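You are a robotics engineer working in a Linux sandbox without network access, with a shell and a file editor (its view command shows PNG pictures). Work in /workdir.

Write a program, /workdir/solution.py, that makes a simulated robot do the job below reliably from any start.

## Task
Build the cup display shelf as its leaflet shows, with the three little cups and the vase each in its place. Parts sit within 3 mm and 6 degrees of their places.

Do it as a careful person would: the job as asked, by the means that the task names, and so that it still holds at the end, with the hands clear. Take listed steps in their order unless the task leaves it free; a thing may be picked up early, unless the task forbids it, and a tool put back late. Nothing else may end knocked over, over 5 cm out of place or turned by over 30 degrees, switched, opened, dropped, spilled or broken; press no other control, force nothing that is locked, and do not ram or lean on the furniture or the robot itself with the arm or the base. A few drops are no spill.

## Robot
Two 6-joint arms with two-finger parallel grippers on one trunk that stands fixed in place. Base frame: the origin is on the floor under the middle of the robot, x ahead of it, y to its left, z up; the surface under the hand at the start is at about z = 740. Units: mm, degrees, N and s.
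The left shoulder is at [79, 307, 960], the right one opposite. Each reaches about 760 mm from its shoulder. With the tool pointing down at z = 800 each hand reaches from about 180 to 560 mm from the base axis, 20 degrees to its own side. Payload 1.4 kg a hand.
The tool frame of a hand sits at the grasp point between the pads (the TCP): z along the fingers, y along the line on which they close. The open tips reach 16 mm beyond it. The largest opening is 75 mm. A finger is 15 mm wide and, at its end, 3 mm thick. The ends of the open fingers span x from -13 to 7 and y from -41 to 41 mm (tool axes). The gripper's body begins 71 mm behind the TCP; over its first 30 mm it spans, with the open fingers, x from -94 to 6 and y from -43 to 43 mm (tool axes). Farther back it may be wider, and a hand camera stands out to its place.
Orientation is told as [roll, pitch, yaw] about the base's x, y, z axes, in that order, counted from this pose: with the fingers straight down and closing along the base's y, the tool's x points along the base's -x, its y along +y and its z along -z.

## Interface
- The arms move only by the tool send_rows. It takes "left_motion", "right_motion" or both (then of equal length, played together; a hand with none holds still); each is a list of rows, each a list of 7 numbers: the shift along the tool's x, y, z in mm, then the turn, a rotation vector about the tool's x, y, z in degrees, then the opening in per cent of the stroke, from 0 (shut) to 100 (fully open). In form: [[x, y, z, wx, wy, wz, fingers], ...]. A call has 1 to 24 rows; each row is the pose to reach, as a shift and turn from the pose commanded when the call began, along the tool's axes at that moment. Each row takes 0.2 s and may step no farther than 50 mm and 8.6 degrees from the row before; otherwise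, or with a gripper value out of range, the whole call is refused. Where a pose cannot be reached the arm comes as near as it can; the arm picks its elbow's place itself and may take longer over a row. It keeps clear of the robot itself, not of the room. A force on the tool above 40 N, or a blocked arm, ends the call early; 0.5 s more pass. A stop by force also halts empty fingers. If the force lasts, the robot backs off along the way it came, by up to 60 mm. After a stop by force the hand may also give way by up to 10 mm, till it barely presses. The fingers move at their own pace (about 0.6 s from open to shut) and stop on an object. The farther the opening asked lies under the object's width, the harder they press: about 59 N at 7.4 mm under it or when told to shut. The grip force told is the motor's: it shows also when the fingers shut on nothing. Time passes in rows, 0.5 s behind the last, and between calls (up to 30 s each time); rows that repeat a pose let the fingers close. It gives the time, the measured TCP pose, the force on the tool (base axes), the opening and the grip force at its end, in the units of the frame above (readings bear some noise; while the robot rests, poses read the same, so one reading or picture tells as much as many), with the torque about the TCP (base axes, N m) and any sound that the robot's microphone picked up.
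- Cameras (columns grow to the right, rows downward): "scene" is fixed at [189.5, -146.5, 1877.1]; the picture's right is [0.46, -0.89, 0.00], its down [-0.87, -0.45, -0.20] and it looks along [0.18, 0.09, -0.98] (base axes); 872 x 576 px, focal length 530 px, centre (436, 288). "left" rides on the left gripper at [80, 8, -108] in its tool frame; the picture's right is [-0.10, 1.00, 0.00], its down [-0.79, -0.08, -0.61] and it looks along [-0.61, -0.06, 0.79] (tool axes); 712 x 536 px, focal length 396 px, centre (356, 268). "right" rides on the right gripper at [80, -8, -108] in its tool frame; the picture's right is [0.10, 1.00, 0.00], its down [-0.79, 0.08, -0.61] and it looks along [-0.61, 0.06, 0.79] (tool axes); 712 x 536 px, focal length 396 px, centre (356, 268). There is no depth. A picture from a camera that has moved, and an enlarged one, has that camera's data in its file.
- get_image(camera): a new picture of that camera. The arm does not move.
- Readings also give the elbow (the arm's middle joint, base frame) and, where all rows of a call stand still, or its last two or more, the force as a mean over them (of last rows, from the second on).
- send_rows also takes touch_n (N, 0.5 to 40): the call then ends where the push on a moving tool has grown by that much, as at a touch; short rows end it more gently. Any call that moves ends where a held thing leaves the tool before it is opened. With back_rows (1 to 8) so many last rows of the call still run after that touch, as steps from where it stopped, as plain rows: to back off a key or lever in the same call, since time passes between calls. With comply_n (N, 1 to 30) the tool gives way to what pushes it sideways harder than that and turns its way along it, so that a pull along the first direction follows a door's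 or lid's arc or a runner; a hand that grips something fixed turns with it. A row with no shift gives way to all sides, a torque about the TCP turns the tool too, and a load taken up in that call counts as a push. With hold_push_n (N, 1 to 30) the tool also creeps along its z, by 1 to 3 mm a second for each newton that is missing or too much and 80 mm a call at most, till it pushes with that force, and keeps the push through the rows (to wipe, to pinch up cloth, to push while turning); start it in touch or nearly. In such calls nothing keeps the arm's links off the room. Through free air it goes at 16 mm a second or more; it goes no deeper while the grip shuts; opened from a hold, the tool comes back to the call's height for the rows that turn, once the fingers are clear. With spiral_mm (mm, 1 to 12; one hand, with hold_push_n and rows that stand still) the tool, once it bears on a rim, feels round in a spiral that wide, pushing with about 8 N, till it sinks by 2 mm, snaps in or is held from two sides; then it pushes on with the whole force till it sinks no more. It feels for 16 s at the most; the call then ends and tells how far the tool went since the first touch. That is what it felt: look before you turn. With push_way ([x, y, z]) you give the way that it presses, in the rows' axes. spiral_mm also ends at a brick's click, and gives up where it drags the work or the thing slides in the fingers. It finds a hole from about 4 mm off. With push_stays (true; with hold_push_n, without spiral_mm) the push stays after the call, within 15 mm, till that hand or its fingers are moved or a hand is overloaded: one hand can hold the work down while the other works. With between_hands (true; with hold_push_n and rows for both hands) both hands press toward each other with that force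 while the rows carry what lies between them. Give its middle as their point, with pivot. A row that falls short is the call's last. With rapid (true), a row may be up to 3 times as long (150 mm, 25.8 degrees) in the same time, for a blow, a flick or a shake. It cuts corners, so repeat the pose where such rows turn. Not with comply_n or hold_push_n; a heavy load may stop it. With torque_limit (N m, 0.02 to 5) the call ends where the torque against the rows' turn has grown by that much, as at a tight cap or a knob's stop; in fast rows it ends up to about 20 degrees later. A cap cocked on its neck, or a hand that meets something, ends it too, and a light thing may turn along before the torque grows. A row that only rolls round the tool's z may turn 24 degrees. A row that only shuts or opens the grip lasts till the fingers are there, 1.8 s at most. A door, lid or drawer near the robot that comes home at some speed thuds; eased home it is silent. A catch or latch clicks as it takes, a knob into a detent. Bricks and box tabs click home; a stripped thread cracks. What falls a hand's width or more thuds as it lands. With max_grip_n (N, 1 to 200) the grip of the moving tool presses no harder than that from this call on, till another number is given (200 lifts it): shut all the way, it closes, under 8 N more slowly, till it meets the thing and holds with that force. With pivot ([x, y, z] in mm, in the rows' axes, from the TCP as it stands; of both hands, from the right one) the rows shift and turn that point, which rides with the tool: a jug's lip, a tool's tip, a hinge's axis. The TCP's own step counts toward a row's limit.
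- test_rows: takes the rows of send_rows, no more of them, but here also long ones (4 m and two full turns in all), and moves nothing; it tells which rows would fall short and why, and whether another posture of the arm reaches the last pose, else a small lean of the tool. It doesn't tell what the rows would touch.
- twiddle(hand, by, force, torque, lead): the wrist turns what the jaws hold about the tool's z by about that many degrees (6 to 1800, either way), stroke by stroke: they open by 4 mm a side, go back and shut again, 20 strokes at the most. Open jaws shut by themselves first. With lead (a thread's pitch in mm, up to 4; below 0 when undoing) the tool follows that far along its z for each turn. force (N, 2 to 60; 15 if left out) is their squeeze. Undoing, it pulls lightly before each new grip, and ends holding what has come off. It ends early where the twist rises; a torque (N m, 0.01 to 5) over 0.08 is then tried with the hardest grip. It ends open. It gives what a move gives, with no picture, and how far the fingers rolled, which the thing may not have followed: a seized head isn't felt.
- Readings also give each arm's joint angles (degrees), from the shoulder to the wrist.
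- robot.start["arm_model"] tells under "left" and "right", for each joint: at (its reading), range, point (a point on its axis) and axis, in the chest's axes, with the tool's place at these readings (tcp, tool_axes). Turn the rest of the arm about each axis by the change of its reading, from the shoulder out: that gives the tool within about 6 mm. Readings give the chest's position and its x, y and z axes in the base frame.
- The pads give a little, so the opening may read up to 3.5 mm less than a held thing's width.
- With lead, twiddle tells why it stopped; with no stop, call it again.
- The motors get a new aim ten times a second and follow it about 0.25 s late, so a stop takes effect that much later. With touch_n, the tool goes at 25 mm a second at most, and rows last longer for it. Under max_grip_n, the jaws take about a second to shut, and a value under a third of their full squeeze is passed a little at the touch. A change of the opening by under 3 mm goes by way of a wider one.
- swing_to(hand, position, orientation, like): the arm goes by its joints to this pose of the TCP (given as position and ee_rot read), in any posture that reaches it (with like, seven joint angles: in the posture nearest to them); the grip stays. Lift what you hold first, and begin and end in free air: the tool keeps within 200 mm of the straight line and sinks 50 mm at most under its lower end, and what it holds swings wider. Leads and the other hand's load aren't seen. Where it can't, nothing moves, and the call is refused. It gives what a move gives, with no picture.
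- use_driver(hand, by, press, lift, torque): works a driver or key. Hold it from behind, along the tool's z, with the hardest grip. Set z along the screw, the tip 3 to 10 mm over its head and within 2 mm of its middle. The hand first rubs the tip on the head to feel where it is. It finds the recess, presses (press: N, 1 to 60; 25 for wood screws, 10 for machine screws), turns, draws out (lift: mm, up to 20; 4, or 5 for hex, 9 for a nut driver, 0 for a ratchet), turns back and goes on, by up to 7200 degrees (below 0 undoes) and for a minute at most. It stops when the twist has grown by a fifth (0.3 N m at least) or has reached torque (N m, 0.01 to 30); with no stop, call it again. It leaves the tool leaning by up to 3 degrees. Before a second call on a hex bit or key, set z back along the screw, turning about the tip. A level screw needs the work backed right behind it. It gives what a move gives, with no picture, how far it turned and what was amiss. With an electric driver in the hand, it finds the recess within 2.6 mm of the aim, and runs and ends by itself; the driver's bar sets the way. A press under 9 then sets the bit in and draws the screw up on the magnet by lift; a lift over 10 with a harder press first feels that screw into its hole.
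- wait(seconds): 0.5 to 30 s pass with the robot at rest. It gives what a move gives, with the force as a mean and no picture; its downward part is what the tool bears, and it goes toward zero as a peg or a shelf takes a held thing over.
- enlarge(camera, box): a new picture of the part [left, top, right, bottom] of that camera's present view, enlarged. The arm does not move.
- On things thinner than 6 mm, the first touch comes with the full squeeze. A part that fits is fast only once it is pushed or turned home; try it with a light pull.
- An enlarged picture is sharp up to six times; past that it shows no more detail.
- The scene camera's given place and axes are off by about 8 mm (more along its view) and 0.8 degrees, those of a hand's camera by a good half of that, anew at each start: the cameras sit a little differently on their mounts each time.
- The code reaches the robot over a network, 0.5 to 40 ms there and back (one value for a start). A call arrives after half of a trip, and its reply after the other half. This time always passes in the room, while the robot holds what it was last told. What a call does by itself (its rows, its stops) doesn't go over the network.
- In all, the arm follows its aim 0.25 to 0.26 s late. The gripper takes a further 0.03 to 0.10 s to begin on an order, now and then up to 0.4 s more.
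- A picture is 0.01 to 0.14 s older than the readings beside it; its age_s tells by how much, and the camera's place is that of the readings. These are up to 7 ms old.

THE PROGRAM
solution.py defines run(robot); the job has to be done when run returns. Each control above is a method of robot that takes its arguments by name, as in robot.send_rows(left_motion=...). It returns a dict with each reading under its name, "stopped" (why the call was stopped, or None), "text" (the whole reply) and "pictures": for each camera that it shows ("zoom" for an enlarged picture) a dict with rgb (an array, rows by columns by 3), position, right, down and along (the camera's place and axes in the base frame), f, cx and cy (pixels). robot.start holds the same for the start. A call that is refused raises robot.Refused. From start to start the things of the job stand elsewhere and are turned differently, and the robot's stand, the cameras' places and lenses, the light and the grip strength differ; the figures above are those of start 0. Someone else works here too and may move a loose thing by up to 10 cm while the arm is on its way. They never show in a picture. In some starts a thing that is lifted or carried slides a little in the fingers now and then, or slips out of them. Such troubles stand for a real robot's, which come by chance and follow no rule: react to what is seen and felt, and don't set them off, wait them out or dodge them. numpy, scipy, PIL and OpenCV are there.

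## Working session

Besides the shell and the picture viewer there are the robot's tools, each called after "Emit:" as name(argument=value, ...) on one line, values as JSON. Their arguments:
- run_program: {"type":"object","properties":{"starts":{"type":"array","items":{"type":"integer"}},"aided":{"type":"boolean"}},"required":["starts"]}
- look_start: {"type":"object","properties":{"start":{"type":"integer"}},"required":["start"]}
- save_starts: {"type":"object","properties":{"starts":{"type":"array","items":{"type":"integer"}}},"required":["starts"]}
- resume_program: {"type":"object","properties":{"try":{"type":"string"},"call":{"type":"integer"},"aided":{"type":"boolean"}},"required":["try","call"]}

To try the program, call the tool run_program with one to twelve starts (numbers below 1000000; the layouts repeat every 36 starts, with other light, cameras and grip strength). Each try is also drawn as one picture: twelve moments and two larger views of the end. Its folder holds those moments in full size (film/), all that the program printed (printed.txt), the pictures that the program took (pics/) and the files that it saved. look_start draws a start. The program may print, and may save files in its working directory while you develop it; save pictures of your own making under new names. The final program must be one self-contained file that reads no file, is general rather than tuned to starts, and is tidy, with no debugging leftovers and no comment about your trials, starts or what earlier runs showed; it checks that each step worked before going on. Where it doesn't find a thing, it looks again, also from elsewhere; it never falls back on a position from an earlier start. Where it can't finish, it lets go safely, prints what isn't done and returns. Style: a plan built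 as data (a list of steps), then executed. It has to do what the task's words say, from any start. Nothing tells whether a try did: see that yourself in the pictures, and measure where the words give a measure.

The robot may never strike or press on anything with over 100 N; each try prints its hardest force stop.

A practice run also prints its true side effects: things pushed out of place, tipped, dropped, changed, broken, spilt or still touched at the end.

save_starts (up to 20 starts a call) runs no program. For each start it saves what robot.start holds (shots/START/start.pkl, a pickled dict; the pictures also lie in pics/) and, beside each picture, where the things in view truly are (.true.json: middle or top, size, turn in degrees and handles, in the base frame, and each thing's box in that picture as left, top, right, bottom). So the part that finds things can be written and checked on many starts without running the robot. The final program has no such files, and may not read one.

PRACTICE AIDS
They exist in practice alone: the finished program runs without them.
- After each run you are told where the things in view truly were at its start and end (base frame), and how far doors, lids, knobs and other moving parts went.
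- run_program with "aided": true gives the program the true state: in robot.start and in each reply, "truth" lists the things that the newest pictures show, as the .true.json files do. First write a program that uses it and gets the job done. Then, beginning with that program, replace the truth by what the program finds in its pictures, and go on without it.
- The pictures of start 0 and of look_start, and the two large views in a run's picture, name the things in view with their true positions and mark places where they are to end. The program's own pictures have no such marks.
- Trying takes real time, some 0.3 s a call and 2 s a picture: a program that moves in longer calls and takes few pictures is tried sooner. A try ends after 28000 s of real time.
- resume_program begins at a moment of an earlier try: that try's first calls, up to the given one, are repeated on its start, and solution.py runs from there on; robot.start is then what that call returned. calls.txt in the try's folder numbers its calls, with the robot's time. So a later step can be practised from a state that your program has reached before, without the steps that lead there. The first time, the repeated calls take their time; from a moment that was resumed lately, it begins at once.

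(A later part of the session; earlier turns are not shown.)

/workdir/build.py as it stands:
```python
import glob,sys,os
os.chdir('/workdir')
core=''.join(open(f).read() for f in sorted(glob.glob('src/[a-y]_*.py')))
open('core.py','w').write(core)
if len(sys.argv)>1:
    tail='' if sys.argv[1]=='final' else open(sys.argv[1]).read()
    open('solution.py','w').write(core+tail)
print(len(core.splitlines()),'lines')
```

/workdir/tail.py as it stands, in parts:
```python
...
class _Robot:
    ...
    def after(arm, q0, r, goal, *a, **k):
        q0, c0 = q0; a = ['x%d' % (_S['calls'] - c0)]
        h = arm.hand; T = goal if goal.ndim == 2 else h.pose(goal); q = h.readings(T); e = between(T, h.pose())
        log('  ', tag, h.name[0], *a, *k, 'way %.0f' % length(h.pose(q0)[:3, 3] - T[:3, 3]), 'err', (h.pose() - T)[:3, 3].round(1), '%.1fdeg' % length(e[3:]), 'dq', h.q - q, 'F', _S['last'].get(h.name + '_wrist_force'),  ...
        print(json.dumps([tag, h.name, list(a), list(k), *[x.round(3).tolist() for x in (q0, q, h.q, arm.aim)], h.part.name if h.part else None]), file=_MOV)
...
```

View /workdir/m.png

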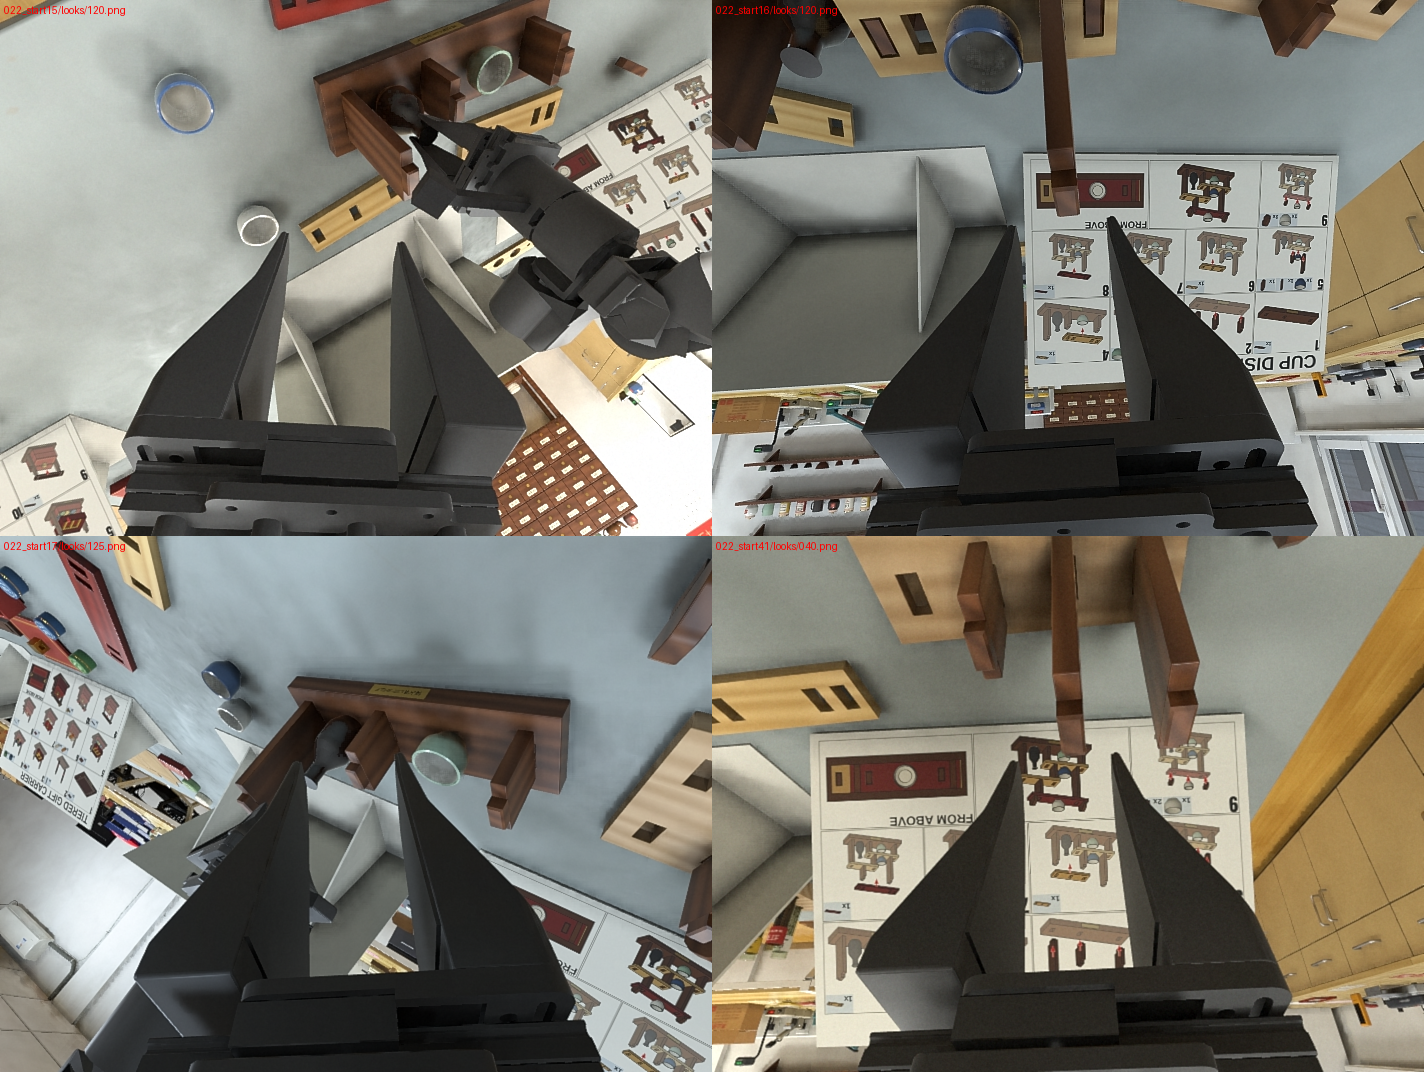

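```bash
cd /workdir; python build.py tail.py; echo '{"drop": 0.14}' > dev.json; df -h /workdir | tail -1
```

```text
2354 lines
/dev/vda        252G   13G   69G  16% /
```

Emit:
run_program(starts=[74,75,78,81,82,83,84,85,86,87,88,89])

```text
start 74: the program ran to its end; ended at 1837 s after 879 calls; force stops 0; side effects: none; picture: runs/023_start74/film.png
truly, at the start (base frame, mm): shelf plinth middle [486.0, -129.0, 751.0], turned -103.0 degrees; short upright middle [465.0, 247.0, 783.0], turned -95.0 degrees; short upright middle [461.0, 198.0, 783.0], turned -95.0 degrees; tall upright middle [545.0, 241.0, 817.0], turned -95.0 degrees; short upright middle [536.0, 141.0, 783.0], turned -95.0 degrees; tall upright middle [540.0, 191.0, 817.0], turned -95.0 degrees; short upright middle [532.0, 91.0, 783.0], turned -95.0 degrees; four-slot board middle [636.0, 2.0, 746.0], turned -97.0 degrees; three-slot board middle [640.0, -205.0, 746.0], turned -102.0 degrees; long top board middle [400.0, -543.0, 746.0], turned 101.0 degrees; end crest middle [368.0, 150.0, 760.0], turned -160.0 degrees; end crest middle [531.0, 284.0, 762.0], turned 46.0 degrees; thimble cup middle [358.0, -253.0, 756.0], turned 144.0 degrees; little vase middle [502.0, -415.0, 781.0], turned 34.0 degrees; thimble cup middle [591.0, -347.0, 756.0], turned 37.0 degrees; slotted parts holder middle [498.0, 169.0, 748.0], turned -95.0 degrees
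truly, at the end (base frame, mm): shelf plinth middle [486.0, -129.0, 751.0], turned -103.0 degrees; short upright middle [474.0, -182.0, 923.0], turned 77.0 degrees; short upright middle [511.0, -17.0, 789.0], turned -103.0 degrees; tall upright middle [460.0, -241.0, 823.0], turned -102.0 degrees; short upright middle [487.0, -124.0, 856.0], turned -102.0 degrees; tall upright middle [505.0, -41.0, 890.0], turned -102.0 degrees; short upright middle [482.0, -149.0, 789.0], turned -103.0 degrees; four-slot board middle [497.0, -83.0, 823.0], turned -103.0 degrees; three-slot board middle [474.0, -183.0, 890.0], turned -103.0 degrees; long top board middle [490.0, -112.0, 957.0], turned -102.0 degrees; end crest middle [511.0, -18.0, 972.0], turned 78.0 degrees; end crest middle [470.0, -205.0, 972.0], turned 77.0 degrees; thimble cup middle [496.0, -82.0, 778.0], turned 45.0 degrees; little vase middle [471.0, -195.0, 803.0], turned 60.0 degrees; thimble cup middle [496.0, -83.0, 845.0], turned -78.0 degrees; thimble cup middle [490.0, -112.0, 979.0], turned 51.0 degrees
second middle upright: it has slipped out
top upright: the arm falls short
top upright: the arm falls short
right crest: it does not lie as it did
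right crest: there is no way to grip it as it lies
right crest: there is no way to grip it as it lies
The shelf is built.

start 75: the program ran to its end; ended at 1689 s after 814 calls; force stops 0; side effects: none; picture: runs/023_start75/film.png
truly, at the start (base frame, mm): shelf plinth middle [381.0, 5.0, 751.0], turned -86.0 degrees; short upright middle [374.0, 362.0, 783.0], turned -87.0 degrees; short upright middle [377.0, 312.0, 783.0], turned -87.0 degrees; tall upright middle [454.0, 367.0, 817.0], turned -87.0 degrees; short upright middle [459.0, 267.0, 783.0], turned -87.0 degrees; tall upright middle [457.0, 317.0, 817.0], turned -87.0 degrees; short upright middle [462.0, 217.0, 783.0], turned -87.0 degrees; four-slot board middle [567.0, 155.0, 746.0], turned -84.0 degrees; three-slot board middle [530.0, -53.0, 746.0], turned -71.0 degrees; long top board middle [327.0, -277.0, 746.0], turned 113.0 degrees; end crest middle [507.0, 431.0, 760.0], turned 78.0 degrees; end crest middle [282.0, 316.0, 760.0], turned 179.0 degrees; thimble cup middle [543.0, -373.0, 756.0], turned 46.0 degrees; little vase middle [448.0, -403.0, 781.0], turned -37.0 degrees; thimble cup middle [271.0, -109.0, 756.0], turned 163.0 degrees; thimble cup middle [434.0, -226.0, 756.0], turned 91.0 degrees
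truly, at the end (base frame, mm): shelf plinth middle [381.0, 5.0, 751.0], turned -86.0 degrees; short upright middle [381.0, 10.0, 856.0], turned 94.0 degrees; short upright middle [384.0, -49.0, 923.0], turned -86.0 degrees; tall upright middle [374.0, 95.0, 890.0], turned -86.0 degrees; short upright middle [383.0, -15.0, 789.0], turned -86.0 degrees; tall upright middle [389.0, -109.0, 823.0], turned 94.0 degrees; short upright middle [373.0, 120.0, 789.0], turned -86.0 degrees; four-slot board middle [378.0, 53.0, 823.0], turned -86.0 degrees; three-slot board middle [384.0, -50.0, 890.0], turned -86.0 degrees; long top board middle [379.0, 23.0, 957.0], turned -86.0 degrees; end crest middle [372.0, 119.0, 972.0], turned 95.0 degrees; end crest middle [386.0, -72.0, 972.0], turned -86.0 degrees; thimble cup middle [377.0, 52.0, 778.0], turned 10.0 degrees; little vase middle [385.0, -62.0, 803.0], turned -174.0 degrees; thimble cup middle [377.0, 52.0, 845.0], turned 167.0 degrees; thimble cup middle [379.0, 23.0, 979.0], turned 152.0 degrees
green cup: it does not lie as it did
second middle upright: it has slipped out
right crest: no free path
The shelf is built.

start 78: the program ran to its end; ended at 1422 s after 701 calls; force stops 0; side effects: none; picture: runs/023_start78/film.png
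truly, at the start (base frame, mm): shelf plinth middle [410.0, 0.0, 751.0], turned -90.0 degrees; short upright middle [304.0, 343.0, 783.0], turned -79.0 degrees; short upright middle [314.0, 294.0, 783.0], turned -79.0 degrees; tall upright middle [383.0, 358.0, 817.0], turned -79.0 degrees; short upright middle [402.0, 260.0, 783.0], turned -79.0 degrees; tall upright middle [392.0, 309.0, 817.0], turned -79.0 degrees; short upright middle [411.0, 211.0, 783.0], turned -79.0 degrees; four-slot board middle [532.0, 145.0, 746.0], turned -99.0 degrees; three-slot board middle [532.0, -266.0, 746.0], turned -106.0 degrees; long top board middle [266.0, -238.0, 746.0], turned -93.0 degrees; end crest middle [404.0, 464.0, 760.0], turned 62.0 degrees; end crest middle [515.0, 322.0, 760.0], turned -93.0 degrees; thimble cup middle [515.0, -109.0, 756.0], turned -155.0 degrees; little vase middle [385.0, -258.0, 781.0], turned 129.0 degrees; thimble cup middle [316.0, -426.0, 756.0], turned -40.0 degrees; thimble cup middle [299.0, -15.0, 756.0], turned 136.0 degrees
truly, at the end (base frame, mm): shelf plinth middle [410.0, 0.0, 751.0], turned -90.0 degrees; short upright middle [410.0, 5.0, 856.0], turned -90.0 degrees; short upright middle [410.0, -55.0, 923.0], turned -90.0 degrees; tall upright middle [410.0, -115.0, 823.0], turned -90.0 degrees; short upright middle [410.0, -20.0, 789.0], turned -90.0 degrees; tall upright middle [410.0, 90.0, 890.0], turned -90.0 degrees; short upright middle [410.0, 115.0, 789.0], turned -90.0 degrees; four-slot board middle [410.0, 47.0, 823.0], turned -90.0 degrees; three-slot board middle [410.0, -55.0, 890.0], turned -90.0 degrees; long top board middle [409.0, 17.0, 957.0], turned -90.0 degrees; end crest middle [409.0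, 113.0, 972.0], turned 90.0 degrees; end crest middle [410.0, -78.0, 972.0], turned -90.0 degrees; thimble cup middle [409.0, 48.0, 778.0], turned -137.0 degrees; little vase middle [409.0, -67.0, 803.0], turned -115.0 degrees; thimble cup middle [410.0, 47.0, 845.0], turned -36.0 degrees; thimble cup middle [410.0, 18.0, 979.0], turned 116.0 degrees
four-slot board: it does not lie as it did
The shelf is built.

start 81: the program ran to its end; ended at 1266 s after 609 calls; force stops 0; side effects: none; picture: runs/023_start81/film.png
truly, at the start (base frame, mm): shelf plinth middle [397.0, -32.0, 751.0], turned -78.0 degrees; short upright middle [415.0, 374.0, 783.0], turned -95.0 degrees; short upright middle [411.0, 324.0, 783.0], turned -95.0 degrees; tall upright middle [495.0, 368.0, 817.0], turned -95.0 degrees; short upright middle [487.0, 268.0, 783.0], turned -95.0 degrees; tall upright middle [491.0, 318.0, 817.0], turned -95.0 degrees; short upright middle [483.0, 218.0, 783.0], turned -95.0 degrees; four-slot board middle [527.0, 18.0, 746.0], turned -89.0 degrees; three-slot board middle [533.0, -164.0, 746.0], turned -82.0 degrees; long top board middle [356.0, -378.0, 746.0], turned -86.0 degrees; end crest middle [274.0, 229.0, 760.0], turned 156.0 degrees; end crest middle [576.0, 181.0, 760.0], turned -55.0 degrees; thimble cup middle [267.0, -218.0, 756.0], turned -81.0 degrees; little vase middle [479.0, -502.0, 781.0], turned -145.0 degrees; thimble cup middle [442.0, -224.0, 756.0], turned 76.0 degrees; thimble cup middle [444.0, -305.0, 756.0], turned -89.0 degrees
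truly, at the end (base frame, mm): shelf plinth middle [397.0, -32.0, 751.0], turned -78.0 degrees; short upright middle [408.0, -86.0, 923.0], turned 102.0 degrees; short upright middle [396.0, -27.0, 856.0], turned -78.0 degrees; tall upright middle [379.0, 56.0, 890.0], turned -79.0 degrees; short upright middle [401.0, -52.0, 789.0], turned 102.0 degrees; tall upright middle [421.0, -145.0, 823.0], turned 102.0 degrees; short upright middle [374.0, 80.0, 789.0], turned -78.0 degrees; four-slot board middle [388.0, 14.0, 823.0], turned -78.0 degrees; three-slot board middle [408.0, -86.0, 890.0], turned -78.0 degrees; long top board middle [393.0, -15.0, 957.0], turned -79.0 degrees; end crest middle [374.0, 79.0, 972.0], turned 101.0 degrees; end crest middle [412.0, -109.0, 972.0], turned -78.0 degrees; thimble cup middle [388.0, 14.0, 778.0], turned -172.0 degrees; little vase middle [411.0, -98.0, 803.0], turned 122.0 degrees; thimble cup middle [387.0, 14.0, 845.0], turned 125.0 degrees; thimble cup middle [392.0, -14.0, 979.0], turned 179.0 degrees
vase: it has slipped out
three-slot board: stopped in row 10 (right hand): the held thing left the tool; the commanded pose is now the measured one
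The shelf is built.

start 82: the program ran to its end; ended at 1499 s after 690 calls; force stops 0; side effects: none; picture: runs/023_start82/film.png
truly, at the start (base frame, mm): shelf plinth middle [415.0, -19.0, 751.0], turned -91.0 degrees; short upright middle [360.0, 379.0, 783.0], turned -80.0 degrees; short upright middle [369.0, 329.0, 783.0], turned -80.0 degrees; tall upright middle [439.0, 392.0, 817.0], turned -80.0 degrees; short upright middle [457.0, 294.0, 783.0], turned -80.0 degrees; tall upright middle [448.0, 343.0, 817.0], turned -80.0 degrees; short upright middle [465.0, 245.0, 783.0], turned -80.0 degrees; four-slot board middle [550.0, 91.0, 746.0], turned -91.0 degrees; three-slot board middle [532.0, -93.0, 746.0], turned -96.0 degrees; long top board middle [284.0, -336.0, 746.0], turned -103.0 degrees; end crest middle [257.0, 264.0, 760.0], turned 157.0 degrees; end crest middle [602.0, 345.0, 760.0], turned -136.0 degrees; thimble cup middle [487.0, -426.0, 756.0], turned 14.0 degrees; little vase middle [445.0, -313.0, 781.0], turned -74.0 degrees; thimble cup middle [288.0, -158.0, 756.0], turned -160.0 degrees; thimble cup middle [528.0, -331.0, 756.0], turned 103.0 degrees
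truly, at the end (base frame, mm): shelf plinth middle [415.0, -19.0, 751.0], turned -91.0 degrees; short upright middle [414.0, -39.0, 789.0], turned -92.0 degrees; short upright middle [414.0, -74.0, 923.0], turned -91.0 degrees; tall upright middle [413.0, -134.0, 823.0], turned -91.0 degrees; short upright middle [415.0, -14.0, 856.0], turned -92.0 degrees; tall upright middle [417.0, 71.0, 890.0], turned 88.0 degrees; short upright middle [417.0, 96.0, 789.0], turned -91.0 degrees; four-slot board middle [416.0, 29.0, 823.0], turned -91.0 degrees; three-slot board middle [414.0, -74.0, 890.0], turned -91.0 degrees; long top board middle [415.0, -1.0, 957.0], turned -92.0 degrees; end crest middle [418.0, 94.0, 972.0], turned -91.0 degrees; end crest middle [630.0, 333.0, 760.0], turned -155.0 degrees; thimble cup middle [417.0, 29.0, 778.0], turned 26.0 degrees; little vase middle [414.0, -88.0, 803.0], turned 36.0 degrees; thimble cup middle [416.0, 29.0, 845.0], turned 38.0 degrees; thimble cup middle [415.0, -1.0, 979.0], turned 8.0 degrees
tall left upright: it has slipped out
right crest: there is no way to grip it as it lies
right crest: there is no way to grip it as it lies
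right crest: there is no way to grip it as it lies
right crest: there is no way to grip it as it lies
right crest: there is no way to grip it as it lies
right crest: there is no way to grip it as it lies
right crest: there is no way to grip it as it lies
right crest: there is no way to grip it as it lies
right crest: there is no way to grip it as it lies
right crest: there is no way to grip it as it lies
right crest: there is no way to grip it as it lies
right crest: there is no way to grip it as it lies
Not done: right crest

start 83: the program ran to its end; ended at 1350 s after 640 calls; force stops 0; side effects: none; picture: runs/023_start83/film.png
truly, at the start (base frame, mm): shelf plinth middle [423.0, -55.0, 751.0], turned 91.0 degrees; short upright middle [456.0, 423.0, 783.0], turned -104.0 degrees; short upright middle [443.0, 375.0, 783.0], turned -104.0 degrees; tall upright middle [533.0, 403.0, 817.0], turned -104.0 degrees; short upright middle [508.0, 306.0, 783.0], turned -104.0 degrees; tall upright middle [521.0, 355.0, 817.0], turned -104.0 degrees; short upright middle [496.0, 258.0, 783.0], turned -104.0 degrees; four-slot board middle [530.0, 78.0, 746.0], turned -89.0 degrees; three-slot board middle [523.0, -166.0, 746.0], turned -96.0 degrees; long top board middle [276.0, -271.0, 746.0], turned -92.0 degrees; end crest middle [318.0, 356.0, 760.0], turned -76.0 degrees; thimble cup middle [296.0, -108.0, 756.0], turned 165.0 degrees; little vase middle [481.0, -309.0, 781.0], turned 48.0 degrees; thimble cup middle [391.0, -300.0, 756.0], turned 153.0 degrees; thimble cup middle [352.0, -475.0, 756.0], turned -151.0 degrees; slotted parts holder middle [476.0, 341.0, 748.0], turned -104.0 degrees
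truly, at the end (base frame, mm): shelf plinth middle [423.0, -55.0, 751.0], turned 91.0 degrees; short upright middle [423.0, -35.0, 789.0], turned -88.0 degrees; short upright middle [423.0, -61.0, 856.0], turned 91.0 degrees; tall upright middle [420.0, 60.0, 823.0], turned -89.0 degrees; short upright middle [421.0, 0.0, 923.0], turned -89.0 degrees; tall upright middle [425.0, -145.0, 890.0], turned -89.0 degrees; short upright middle [426.0, -170.0, 789.0], turned 92.0 degrees; four-slot board middle [425.0, -103.0, 823.0], turned -88.0 degrees; three-slot board middle [421.0, 0.0, 890.0], turned -89.0 degrees; long top board middle [423.0, -73.0, 957.0], turned -88.0 degrees; end crest middle [426.0, -169.0, 972.0], turned 92.0 degrees; end crest middle [420.0, 22.0, 972.0], turned -89.0 degrees; thimble cup middle [424.0, -103.0, 778.0], turned 62.0 degrees; little vase middle [422.0, 12.0, 803.0], turned 79.0 degrees; thimble cup middle [424.0, -102.0, 845.0], turned 114.0 degrees; thimble cup middle [423.0, -72.0, 979.0], turned -29.0 degrees
The shelf is built.

start 84: the program ran to its end; ended at 1380 s after 691 calls; force stops 0; side effects: none; picture: runs/023_start84/film.png
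truly, at the start (base frame, mm): shelf plinth middle [449.0, -84.0, 751.0], turned 40.0 degrees; short upright middle [443.0, 309.0, 783.0], turned -94.0 degrees; short upright middle [439.0, 260.0, 783.0], turned -94.0 degrees; tall upright middle [522.0, 303.0, 817.0], turned -94.0 degrees; short upright middle [515.0, 204.0, 783.0], turned -94.0 degrees; tall upright middle [519.0, 253.0, 817.0], turned -94.0 degrees; short upright middle [511.0, 154.0, 783.0], turned -94.0 degrees; four-slot board middle [635.0, 30.0, 746.0], turned -90.0 degrees; three-slot board middle [640.0, -146.0, 746.0], turned -89.0 degrees; long top board middle [359.0, -357.0, 746.0], turned 94.0 degrees; end crest middle [362.0, 405.0, 760.0], turned -86.0 degrees; end crest middle [651.0, 198.0, 760.0], turned -143.0 degrees; thimble cup middle [509.0, -375.0, 756.0], turned 83.0 degrees; little vase middle [518.0, -451.0, 781.0], turned -144.0 degrees; thimble cup middle [600.0, -431.0, 756.0], turned 122.0 degrees; thimble cup middle [493.0, -263.0, 756.0], turned 1.0 degrees
truly, at the end (base frame, mm): shelf plinth middle [449.0, -84.0, 751.0], turned 40.0 degrees; short upright middle [444.0, -87.0, 856.0], turned -140.0 degrees; short upright middle [464.0, -71.0, 789.0], turned -140.0 degrees; tall upright middle [380.0, -142.0, 890.0], turned -140.0 degrees; short upright middle [490.0, -48.0, 923.0], turned -140.0 degrees; tall upright middle [537.0, -10.0, 823.0], turned -140.0 degrees; short upright middle [361.0, -158.0, 789.0], turned -140.0 degrees; four-slot board middle [412.0, -114.0, 823.0], turned -140.0 degrees; three-slot board middle [490.0, -48.0, 890.0], turned 40.0 degrees; long top board middle [435.0, -95.0, 957.0], turned -139.0 degrees; end crest middle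 [362.0, -156.0, 972.0], turned -139.0 degrees; end crest middle [507.0, -32.0, 972.0], turned -139.0 degrees; thimble cup middle [414.0, -115.0, 778.0], turned 76.0 degrees; little vase middle [500.0, -42.0, 803.0], turned -108.0 degrees; thimble cup middle [412.0, -114.0, 845.0], turned 171.0 degrees; thimble cup middle [434.0, -94.0, 979.0], turned 10.0 degrees
four-slot board: it has slipped out
The shelf is built.

start 85: the program ran to its end; ended at 8045 s after 3072 calls; force stops 0; side effects: none; picture: runs/023_start85/film.png
truly, at the start (base frame, mm): shelf plinth middle [458.0, -40.0, 751.0], turned -87.0 degrees; short upright middle [352.0, 356.0, 783.0], turned -56.0 degrees; short upright middle [380.0, 315.0, 783.0], turned -56.0 degrees; tall upright middle [418.0, 401.0, 817.0], turned -56.0 degrees; short upright middle [475.0, 318.0, 783.0], turned -56.0 degrees; tall upright middle [447.0, 360.0, 817.0], turned -56.0 degrees; short upright middle [503.0, 277.0, 783.0], turned -56.0 degrees; four-slot board middle [602.0, 91.0, 746.0], turned -93.0 degrees; three-slot board middle [568.0, -106.0, 746.0], turned -98.0 degrees; long top board middle [444.0, -501.0, 746.0], turned -52.0 degrees; end crest middle [334.0, 59.0, 760.0], turned 121.0 degrees; end crest middle [622.0, 240.0, 760.0], turned -177.0 degrees; thimble cup middle [353.0, -261.0, 756.0], turned 173.0 degrees; little vase middle [441.0, -255.0, 781.0], turned -145.0 degrees; thimble cup middle [577.0, -269.0, 756.0], turned 113.0 degrees; thimble cup middle [361.0, -30.0, 756.0], turned -14.0 degrees
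truly, at the end (base frame, mm): shelf plinth middle [464.0, 57.0, 751.0], turned -90.0 degrees; short upright middle [352.0, 362.0, 783.0], turned -56.0 degrees; short upright middle [464.0, 37.0, 789.0], turned -90.0 degrees; tall upright middle [345.0, -96.0, 757.0], turned 168.0 degrees; short upright middle [313.0, -67.0, 746.0], turned 152.0 degrees; tall upright middle [488.0, 132.0, 835.0], turned -174.0 degrees; short upright middle [463.0, 172.0, 789.0], turned -90.0 degrees; four-slot board middle [464.0, 104.0, 823.0], turned -89.0 degrees; three-slot board middle [315.0, 57.0, 746.0], turned -145.0 degrees; long top board middle [444.0, -501.0, 746.0], turned -52.0 degrees; end crest middle [303.0, 112.0, 746.0], turned -63.0 degrees; end crest middle [622.0, 240.0, 760.0], turned -177.0 degrees; thimble cup middle [462.0, 104.0, 778.0], turned 39.0 degrees; little vase middle [466.0, -7.0, 803.0], turned 1.0 degrees; thimble cup middle [528.0, 172.0, 762.0], turned -159.0 degrees; thimble cup middle [369.0, -7.0, 760.0], turned 9.0 degrees
low left upright: it has slipped out
low middle upright: it has slipped out
green cup: stopped in row 13 (right hand): the held thing left the tool; the commanded pose is now the measured one
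three-slot board: it has not stayed where it was put
tall right upright: it is hard to get at from this side
tall right upright: the fingers do not get round it
tall right upright: it does not lie as it did
tall right upright: it does not lie as it did
tall right upright: it is hard to get at from this side
tall right upright: it does not lie as it did
low left upright: it is not to be seen
low left upright: it is not to be seen
low middle upright: it is not to be seen
low middle upright: it is not to be seen
tall right upright: it is not to be seen
green cup: it is not to be seen
green cup: it is not to be seen
vase: it is not to be seen
vase: it is not to be seen
four-slot board: it is not to be seen
four-slot board: it is not to be seen
four-slot board: it is not to be seen
blue cup: it is not to be seen
blue cup: it is not to be seen
blue cup: it is not to be seen
tall left upright: it is not to be seen
tall left upright: it is not to be seen
tall left upright: it is not to be seen
second middle upright: it is not to be seen
second middle upright: it is not to be seen
second middle upright: it is not to be seen
three-slot board: it is not to be seen
three-slot board: it is not to be seen
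three-slot board: it is not to be seen
Not done: low left upright, low middle upright, tall right upright, green cup, vase, four-slot board, blue cup, tall left upright, second middle upright, three-slot board, top upright, top board, white cup, left crest, right crest

start 86: the program ran to its end; ended at 1675 s after 773 calls; force stops 0; side effects: none; picture: runs/023_start86/film.png
truly, at the start (base frame, mm): shelf plinth middle [408.0, -89.0, 751.0], turned -85.0 degrees; short upright middle [323.0, 304.0, 783.0], turned -96.0 degrees; short upright middle [318.0, 254.0, 783.0], turned -96.0 degrees; tall upright middle [402.0, 296.0, 817.0], turned -96.0 degrees; short upright middle [393.0, 196.0, 783.0], turned -96.0 degrees; tall upright middle [398.0, 246.0, 817.0], turned -96.0 degrees; short upright middle [388.0, 146.0, 783.0], turned -96.0 degrees; four-slot board middle [565.0, 105.0, 746.0], turned -112.0 degrees; three-slot board middle [556.0, -175.0, 746.0], turned -88.0 degrees; long top board middle [270.0, -315.0, 746.0], turned 90.0 degrees; end crest middle [271.0, -25.0, 760.0], turned -179.0 degrees; end crest middle [469.0, 194.0, 760.0], turned 11.0 degrees; thimble cup middle [442.0, -281.0, 756.0], turned -53.0 degrees; little vase middle [541.0, -464.0, 781.0], turned 35.0 degrees; thimble cup middle [353.0, -464.0, 756.0], turned 156.0 degrees; thimble cup middle [437.0, -413.0, 756.0], turned -34.0 degrees
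truly, at the end (base frame, mm): shelf plinth middle [408.0, -89.0, 751.0], turned -85.0 degrees; short upright middle [412.0, -143.0, 923.0], turned -85.0 degrees; short upright middle [408.0, -83.0, 856.0], turned -85.0 degrees; tall upright middle [418.0, -204.0, 823.0], turned 95.0 degrees; short upright middle [410.0, -109.0, 789.0], turned -85.0 degrees; tall upright middle [400.0, 2.0, 890.0], turned -85.0 degrees; short upright middle [398.0, 26.0, 789.0], turned -85.0 degrees; four-slot board middle [404.0, -41.0, 823.0], turned -85.0 degrees; three-slot board middle [412.0, -143.0, 890.0], turned -85.0 degrees; long top board middle [406.0, -71.0, 957.0], turned 95.0 degrees; end crest middle [399.0, 24.0, 972.0], turned -86.0 degrees; end crest middle [414.0, -166.0, 972.0], turned -85.0 degrees; thimble cup middle [403.0, -42.0, 778.0], turned -56.0 degrees; little vase middle [413.0, -155.0, 803.0], turned -70.0 degrees; thimble cup middle [403.0, -42.0, 845.0], turned -132.0 degrees; thimble cup middle [407.0, -71.0, 979.0], turned 59.0 degrees
four-slot board: stopped in row 11 (left hand): the held thing left the tool; the commanded pose is now the measured one
three-slot board: it does not lie as it did
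top board: it has slipped out
The shelf is built.

start 87: the program ran to its end; ended at 1454 s after 697 calls; force stops 0; side effects: none; picture: runs/023_start87/film.png
truly, at the start (base frame, mm): shelf plinth middle [402.0, 63.0, 751.0], turned -96.0 degrees; short upright middle [267.0, 494.0, 783.0], turned -82.0 degrees; short upright middle [274.0, 444.0, 783.0], turned -82.0 degrees; tall upright middle [347.0, 505.0, 817.0], turned -82.0 degrees; short upright middle [360.0, 405.0, 783.0], turned -82.0 degrees; tall upright middle [353.0, 455.0, 817.0], turned -82.0 degrees; short upright middle [367.0, 356.0, 783.0], turned -82.0 degrees; four-slot board middle [536.0, 176.0, 746.0], turned -99.0 degrees; three-slot board middle [536.0, -80.0, 746.0], turned 94.0 degrees; long top board middle [280.0, 25.0, 746.0], turned -101.0 degrees; end crest middle [542.0, 379.0, 760.0], turned -38.0 degrees; end crest middle [282.0, 204.0, 760.0], turned 64.0 degrees; thimble cup middle [536.0, -413.0, 756.0], turned -14.0 degrees; little vase middle [390.0, -154.0, 781.0], turned -15.0 degrees; thimble cup middle [301.0, -191.0, 756.0], turned -97.0 degrees; thimble cup middle [462.0, -200.0, 756.0], turned -166.0 degrees
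truly, at the end (base frame, mm): shelf plinth middle [402.0, 63.0, 751.0], turned -96.0 degrees; short upright middle [402.0, 68.0, 856.0], turned -96.0 degrees; short upright middle [400.0, 43.0, 789.0], turned 84.0 degrees; tall upright middle [412.0, 153.0, 890.0], turned 84.0 degrees; short upright middle [395.0, 9.0, 923.0], turned -96.0 degrees; tall upright middle [389.0, -51.0, 823.0], turned 84.0 degrees; short upright middle [415.0, 177.0, 789.0], turned -96.0 degrees; four-slot board middle [407.0, 110.0, 823.0], turned -96.0 degrees; three-slot board middle [395.0, 9.0, 890.0], turned 84.0 degrees; long top board middle [403.0, 81.0, 957.0], turned 84.0 degrees; end crest middle [413.0, 176.0, 972.0], turned -96.0 degrees; end crest middle [393.0, -14.0, 972.0], turned 84.0 degrees; thimble cup middle [408.0, 111.0, 778.0], turned -9.0 degrees; little vase middle [395.0, -3.0, 803.0], turned 90.0 degrees; thimble cup middle [407.0, 111.0, 845.0], turned -49.0 degrees; thimble cup middle [404.0, 81.0, 979.0], turned -81.0 degrees
low middle upright: it has slipped out
four-slot board: it has slipped out
The shelf is built.

start 88: the program ran to its end; ended at 2545 s after 1099 calls; force stops 0; side effects: wc crest0 on the floor; picture: runs/023_start88/film.png
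truly, at the start (base frame, mm): shelf plinth middle [497.0, -65.0, 751.0], turned -86.0 degrees; short upright middle [456.0, 320.0, 783.0], turned -103.0 degrees; short upright middle [445.0, 271.0, 783.0], turned -103.0 degrees; tall upright middle [534.0, 302.0, 817.0], turned -103.0 degrees; short upright middle [512.0, 205.0, 783.0], turned -103.0 degrees; tall upright middle [523.0, 253.0, 817.0], turned -103.0 degrees; short upright middle [501.0, 156.0, 783.0], turned -103.0 degrees; four-slot board middle [623.0, -5.0, 746.0], turned -81.0 degrees; three-slot board middle [630.0, -262.0, 746.0], turned -113.0 degrees; long top board middle [441.0, -272.0, 746.0], turned -179.0 degrees; end crest middle [538.0, 442.0, 760.0], turned -88.0 degrees; end crest middle [363.0, -60.0, 760.0], turned 37.0 degrees; thimble cup middle [342.0, -172.0, 756.0], turned 176.0 degrees; little vase middle [401.0, -339.0, 781.0], turned -173.0 degrees; thimble cup middle [577.0, -457.0, 756.0], turned -20.0 degrees; thimble cup middle [427.0, -432.0, 756.0], turned 85.0 degrees
truly, at the end (base frame, mm): shelf plinth middle [497.0, -65.0, 751.0], turned -86.0 degrees; short upright middle [500.0, -121.0, 923.0], turned -86.0 degrees; short upright middle [499.0, -85.0, 789.0], turned -86.0 degrees; tall upright middle [492.0, 25.0, 890.0], turned 93.0 degrees; short upright middle [497.0, -60.0, 856.0], turned -86.0 degrees; tall upright middle [504.0, -180.0, 823.0], turned -86.0 degrees; short upright middle [490.0, 50.0, 789.0], turned -86.0 degrees; four-slot board middle [495.0, -18.0, 823.0], turned -86.0 degrees; three-slot board middle [501.0, -120.0, 890.0], turned -86.0 degrees; long top board middle [496.0, -48.0, 957.0], turned -87.0 degrees; end crest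 middle [491.0, 47.0, 972.0], turned -87.0 degrees; thimble cup middle [494.0, -17.0, 778.0], turned 157.0 degrees; little vase middle [501.0, -132.0, 803.0], turned 54.0 degrees; thimble cup middle [494.0, -18.0, 845.0], turned 67.0 degrees; thimble cup middle [496.0, -48.0, 979.0], turned -3.0 degrees
four-slot board: it has slipped out
tall right upright: it has slipped out
left crest: it has slipped out
right crest: it is not to be seen
right crest: it is not to be seen
right crest: it is not to be seen
Not done: right crest

start 89: the program ran to its end; ended at 1624 s after 719 calls; force stops 0; side effects: none; picture: runs/023_start89/film.png
truly, at the start (base frame, mm): shelf plinth middle [465.0, -65.0, 751.0], turned -77.0 degrees; short upright middle [416.0, 304.0, 783.0], turned -91.0 degrees; short upright middle [415.0, 254.0, 783.0], turned -91.0 degrees; tall upright middle [496.0, 303.0, 817.0], turned -91.0 degrees; short upright middle [494.0, 203.0, 783.0], turned -91.0 degrees; tall upright middle [495.0, 253.0, 817.0], turned -91.0 degrees; short upright middle [494.0, 153.0, 783.0], turned -91.0 degrees; four-slot board middle [607.0, 113.0, 746.0], turned -100.0 degrees; three-slot board middle [588.0, -154.0, 746.0], turned -92.0 degrees; long top board middle [453.0, -578.0, 746.0], turned 148.0 degrees; end crest middle [621.0, 263.0, 760.0], turned -115.0 degrees; end crest middle [306.0, 100.0, 760.0], turned 83.0 degrees; thimble cup middle [327.0, -166.0, 756.0], turned -163.0 degrees; little vase middle [363.0, -279.0, 781.0], turned 109.0 degrees; thimble cup middle [481.0, -331.0, 756.0], turned -3.0 degrees; thimble cup middle [552.0, -350.0, 756.0], turned 111.0 degrees
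truly, at the end (base frame, mm): shelf plinth middle [465.0, -65.0, 751.0], turned -77.0 degrees; short upright middle [477.0, -118.0, 923.0], turned -77.0 degrees; short upright middle [470.0, -84.0, 789.0], turned -77.0 degrees; tall upright middle [490.0, -177.0, 823.0], turned -77.0 degrees; short upright middle [464.0, -60.0, 856.0], turned -77.0 degrees; tall upright middle [445.0, 23.0, 890.0], turned -78.0 degrees; short upright middle [440.0, 47.0, 789.0], turned -77.0 degrees; four-slot board middle [455.0, -19.0, 823.0], turned -77.0 degrees; three-slot board middle [478.0, -118.0, 890.0], turned 103.0 degrees; long top board middle [461.0, -48.0, 957.0], turned -77.0 degrees; end crest middle [482.0, -141.0, 972.0], turned 103.0 degrees; end crest middle [440.0, 46.0, 972.0], turned 103.0 degrees; thimble cup middle [455.0, -18.0, 778.0], turned 44.0 degrees; little vase middle [480.0, -130.0, 803.0], turned -42.0 degrees; thimble cup middle [454.0, -18.0, 845.0], turned -110.0 degrees; thimble cup middle [461.0, -48.0, 979.0], turned 162.0 degrees
four-slot board: it does not lie as it did
green cup: it has slipped out
The shelf is built.
```

```bash
cd /workdir; grep -h "SAID\|SHOVE\|MAKEWAY\|TRANSFER\|LOST\|DROP\|heard\|+[a-z]" runs/023_start85/log.txt | sed 's/ q \[.*//' | cut -c1-190 | grep -v " c[0-9] \| c[12][0-9] " | head -48 | tail -34; grep -h "DROP" runs/023_start88/log.txt
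```

```text
[1461 c224 t566] look 68 right 7 good LOST:cup14[351 -36 740] cup16(0.85 n95 d1.0)
[1499 c243 t589] TRANSFER vase5 right w22 depth 25 tilt 0>0 [ 430. -262.  740.] -> [ 450. -114.  762.] GOAL
[1579 c269 t653] look 81 left 12 good vase5(0.74 n19 d2.2) +cup14[351 -36 740]
[1612 c286 t671] TRANSFER vase5 right w22 depth 25 tilt 0>0 [ 451. -112.  762.] -> [ 451. -114.  762.] GOAL
[1707 c326 t732] TRANSFER four2 left w34 depth 20 tilt 30>30 [593.  84. 740.] -> [446.   1. 817.] GOAL
[1794 c355 t795] TRANSFER cup15 right w45 depth 30 tilt 20>20 [ 566. -276.  740.] -> [446.   1. 829.] GOAL
[1881 c381 t848] TRANSFER tall7 left w12 depth 50 tilt 20>20 [440. 354. 756.] -> [445.  43. 829.] GOAL
[1970 c415 t915] TRANSFER short10 left w12 depth 40 tilt 30>30 [468. 312. 756.] -> [448. -41. 829.] GOAL
[2053 c444 t974] TRANSFER three3 right w56 depth 20 tilt 20>20 [ 557. -113.  740.] -> [ 450. -101.  884.] GOAL
[2080 c456 t1003] DROP three3 [ 555. -113.  756.]
[2084 c459 t1006] NOT DROPPED
[2186 c493 t1078] SAID three-slot board: it has not stayed where it was put
[2214 c502 t1099] TRANSFER tall6 right w56 depth 40 tilt 14>20 [ 453. -160.  763.] -> [ 453. -161.  762.] GOAL
[2244 c510 t1120] SAID tall right upright: it is hard to get at from this side
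[2275 c519 t1142] TRANSFER tall6 right w12 depth 40 tilt 21>20 [ 453. -160.  763.] -> [ 453. -161.  762.] GOAL
[2301 c527 t1161] SAID tall right upright: the fingers do not get round it
[2329 c535 t1179] TRANSFER tall6 right w56 depth 45 tilt 14>20 [ 453. -160.  763.] -> [ 453. -161.  762.] GOAL
[2369 c546 t1207] SAID tall right upright: it does not lie as it did
[2397 c552 t1225] look 179 right 13 good !three3(0.31 n207 d0.0) +tall6[ 453 -159  764] !short10(0.13 n86 d0.0)
[2405 c554 t1229] TRANSFER tall6 right w56 depth 45 tilt 14>20 [ 453. -159.  764.] -> [ 453. -161.  762.] GOAL
[2490 c575 t1273] look 185 left 9 good +three3[ 450 -104  891] !vase5(0.38 n64 d0.2) tall6(0.59 n96 d0.5) !short10(0.12 n122 d0.3)
[2549 c596 t1311] MAKEWAY tall6 [[0.05, 1.0, -0.0, 452.3], [-0.99, 0.05, 0.1, -160.09], [0.1, -0.0, 1.0, 763.48]]
[2551 c596 t1311] TRANSFER three3 right w56 depth 20 tilt 15>20 [ 450. -103.  893.] -> [ 290. -205.  740.] station
[2600 c608 t1344] SAID tall right upright: it does not lie as it did
[2627 c618 t1369] TRANSFER tall6 right w56 depth 45 tilt 14>20 [ 452. -160.  764.] -> [ 453. -161.  762.] GOAL
[2647 c626 t1387] SAID tall right upright: it is hard to get at from this side
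[2670 c634 t1405] TRANSFER tall6 right w56 depth 35 tilt 14>20 [ 453. -160.  763.] -> [ 453. -161.  762.] GOAL
[2676 c636 t1409] look 209 right 0 good LOST:plinth0[448 -46 740] LOST:four2[446   1 817] LOST:vase5[ 451 -113  762] LOST:tall6[ 453 -160  763] LOST:tall7[444  44 829] LOST:short9[449 -66 76
[2676 c636 t1409] SAID tall right upright: it does not lie as it did
[2743 c655 t1456] look 217 right 0 good !holder1(0.22 n63 d0.0) LOST:crest13[324  54 751] !cup14(0.46 n87 d0.0)
[2752 c657 t1462] look 218 right 3 good +crest13[324  55 751]
[2790 c665 t1481] look 222 right 1 good LOST:cup14[355 -33 740]
[2797 c667 t1487] look 223 right 1 good LOST:crest12[615 233 751]
[2816 c672 t1504] look 224 left 2 good +three3[306  52 740] LOST:crest13[324  55 751]
[ 447 c41 t128] DROP four2 [ 601. -254.  963.]
[ 840 c104 t281] DROP short9 [437. 281. 799.]
[ 846 c107 t284] NOT DROPPED
[1050 c165 t401] DROP tall6 [580. 235. 938.]
[1139 c188 t467] DROP tall7 [413. 186. 847.]
[1144 c191 t470] NOT DROPPED
[2556 c685 t1426] DROP crest12 [528. 454. 774.]
```

```bash
cd /workdir; awk '{ if (match($0,/ c[0-9]+ /)) {c=substr($0,RSTART+2,RLENGTH-3)+0; if (c>=452 && c<=502) print}}' runs/023_start85/log.txt | sed 's/^\[ *[0-9]* //; s/ t[0-9]*\]//; s/ dq \[[^]]*\]//' | cut -c1-200
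```

```text
c452    ease r x1 way 2 err [ 0.2 -0.1  0.5] 0.2deg F [-3.5, -0.1, -0.5] w75.0
c453    slide r x1 free way 20 err [ 0.5 -0.8 -0.9] 0.2deg F [9.0, 0.5, -0.8] w75.0
c453    ease r x0 free way 1 err [ 0.5 -0.8 -0.9] 0.2deg F [9.0, 0.5, -0.8] w75.0
c454    jaws 0 w55.2 N 55.5
c455    slide r x1 free way 13 err [-1.6 -0.1 -2.8] 0.4deg F [-2.2, -1.0, -1.4] w55.2
c456 DROP three3 [ 555. -113.  756.]
c457    jaws 64 w64.2 N 0.0
c458    jaws 0 w54.6 N 54.8
c459    jaws 0 w54.6 N 54.9
c459 NOT DROPPED
c460    slide r x5 free way 32 err [-2.5 -0.6 -4.7] 0.7deg F [5.9, 1.1, -0.7] w54.6
c461 look 143 right 4 good !three3(0.40 n339 d0.3)
c461    vague 1.31
c462    travel r x1 way 180 err [-1.1 -1.8 -1.1] 0.6deg F [3.7, 0.7, 0.7] w54.6
c463 look 144 right 1 good !three3(0.22 n347 d3.5)
c463    vague 1.42
c464    slide r x1 way 24 err [ 0.6 -0.9 -1.4] 0.3deg F [-3.0, 0.4, -1.0] w54.6
c468    ease r x5 way 24 err [ 0.7  0.1 -0.6] 0.2deg F [-0.4, 0.8, -0.4] w54.6
c470    travel l x2 way 542 err [-0.2  0.2 -2. ] 0.4deg F [-1.9, 0.8, -1.0] w32.2
c470 WATCH 1.86 far 321
c471 look 145 left 13 good three3(0.92 n153 d17.4) !short10(0.10 n91 d0.0) cup14(0.97 n72 d4.1)
c472 look 146 right 3 good three3(0.97 n333 d1.8) !tall6(0.19 n32 d0.0) !short10(0.01 n84 d0.0)
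c472    vague 0.21
c473    slide r x1 way 12 err [-0.1 -0.8 -3.9] 0.8deg F [1.0, -0.3, -0.6] w54.6
c475    ease r x3 way 12 err [ 0.1  0.2 -0.6] 0.6deg F [1.4, 0.6, -0.5] w54.6
c476 look 147 left 13 good three3(0.87 n175 d0.5) !short10(0.15 n53 d0.0)
c477 look 148 right 4 good three3(0.96 n408 d0.1)
c477    vague 0.20
c478    slide r x1 free way 9 err [ 0.4 -0.7 -1.4] 0.5deg F [4.4, -0.9, -0.8] w54.6
c479    slide r x1 free way 5 err [ 0.4  0.1 -0.9] 0.2deg F [3.1, -0.8, -0.5] w54.6
c480    jaws 75 w74.7 N 0.0
c481    slide r x1 free way 55 err [ 0.2 -0.3 -1.3] 0.0deg F [0.9, 0.1, -1.4] w74.7
c482 look 149 right 4 good !four2(0.00 n17 d0.7) !three3(0.36 n351 d0.8) !tall6(0.08 n76 d1.0) !short9(0.00 n26 d0.8)
c483 look 150 left 11 good !three3(0.26 n234 d0.6) !tall6(0.33 n86 d0.6) !short10(0.09 n58 d0.5)
c485    travel l x2 way 543 err [ 0.4 -0.4  0.3] 0.4deg F [0.1, 0.5, -0.7] w32.2
c486    travel r x1 way 106 err [ 1.3 -0.3  0.5] 0.4deg F [-0.6, 0.2, -0.8] w74.7
c487 look 151 right 8 good !three3(0.24 n352 d0.1) !tall6(0.22 n105 d0.1) !short10(0.19 n89 d0.0)
c488    travel r x1 way 108 err [-0.7  1.8  1.1] 0.7deg F [0.3, 1.0, 1.2] w74.7
c489 look 152 right 12 good !three3(0.00 n250 d0.1) !tall6(0.23 n101 d0.1) !short10(0.27 n51 d0.1)
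c490    travel r x1 way 108 err [-0.7 -0.6  0. ] 0.2deg F [-4.0, -1.6, -1.7] w74.7
c491 look 153 right 12 good !three3(0.12 n378 d0.1) !short10(0.29 n68 d0.0)
c492    travel r x1 way 111 err [-0.1 -0.7  0.5] 0.2deg F [-0.6, 0.4, -0.6] w74.7
c493 look 154 right 12 good !three3(0.14 n130 d0.0) !short10(0.07 n56 d0.0)
c493 SAID three-slot board: it has not stayed where it was put
c494    travel r x1 way 60 err [-0.4  1.6  0.8] 0.6deg F [-1.4, -0.4, -0.5] w74.7
c495 look 155 right 11 good !three3(0.24 n245 d0.0) !short10(0.05 n44 d0.0)
c496    travel r x1 way 77 err [ 0.1  0.9 -0.4] 0.4deg F [0.6, 0.1, -0.9] w74.7
c497 look 156 right 12 good !three3(0.18 n273 d0.1) !short10(0.04 n70 d0.1)
c498    travel r x1 way 224 err [-1.2  0.8  3.6] 0.7deg F [-1.9, -0.6, -1.2] w74.7
c499 look 157 right 13 good !three3(0.37 n187 d0.0) !short10(0.08 n72 d0.0)
c501    travel r x2 way 262 err [ 0.8 -0.6  0.2] 0.2deg F [0.4, 1.5, 0.7] w74.7
c502 look 158 right 2 good !four2(0.16 n44 d0.0) !three3(0.43 n200 d0.0) !short9(0.17 n24 d0.0) !short10(0.14 n43 d0.0)
c502 ===== tall right upright snapshot at call 502
c502 TRANSFER tall6 right w56 depth 40 tilt 14>20 [ 453. -160.  763.] -> [ 453. -161.  762.] GOAL q [  9.  39.  -0. -40.  14. -93.] [  6.  40.   1. -41.  19. -90.]
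```

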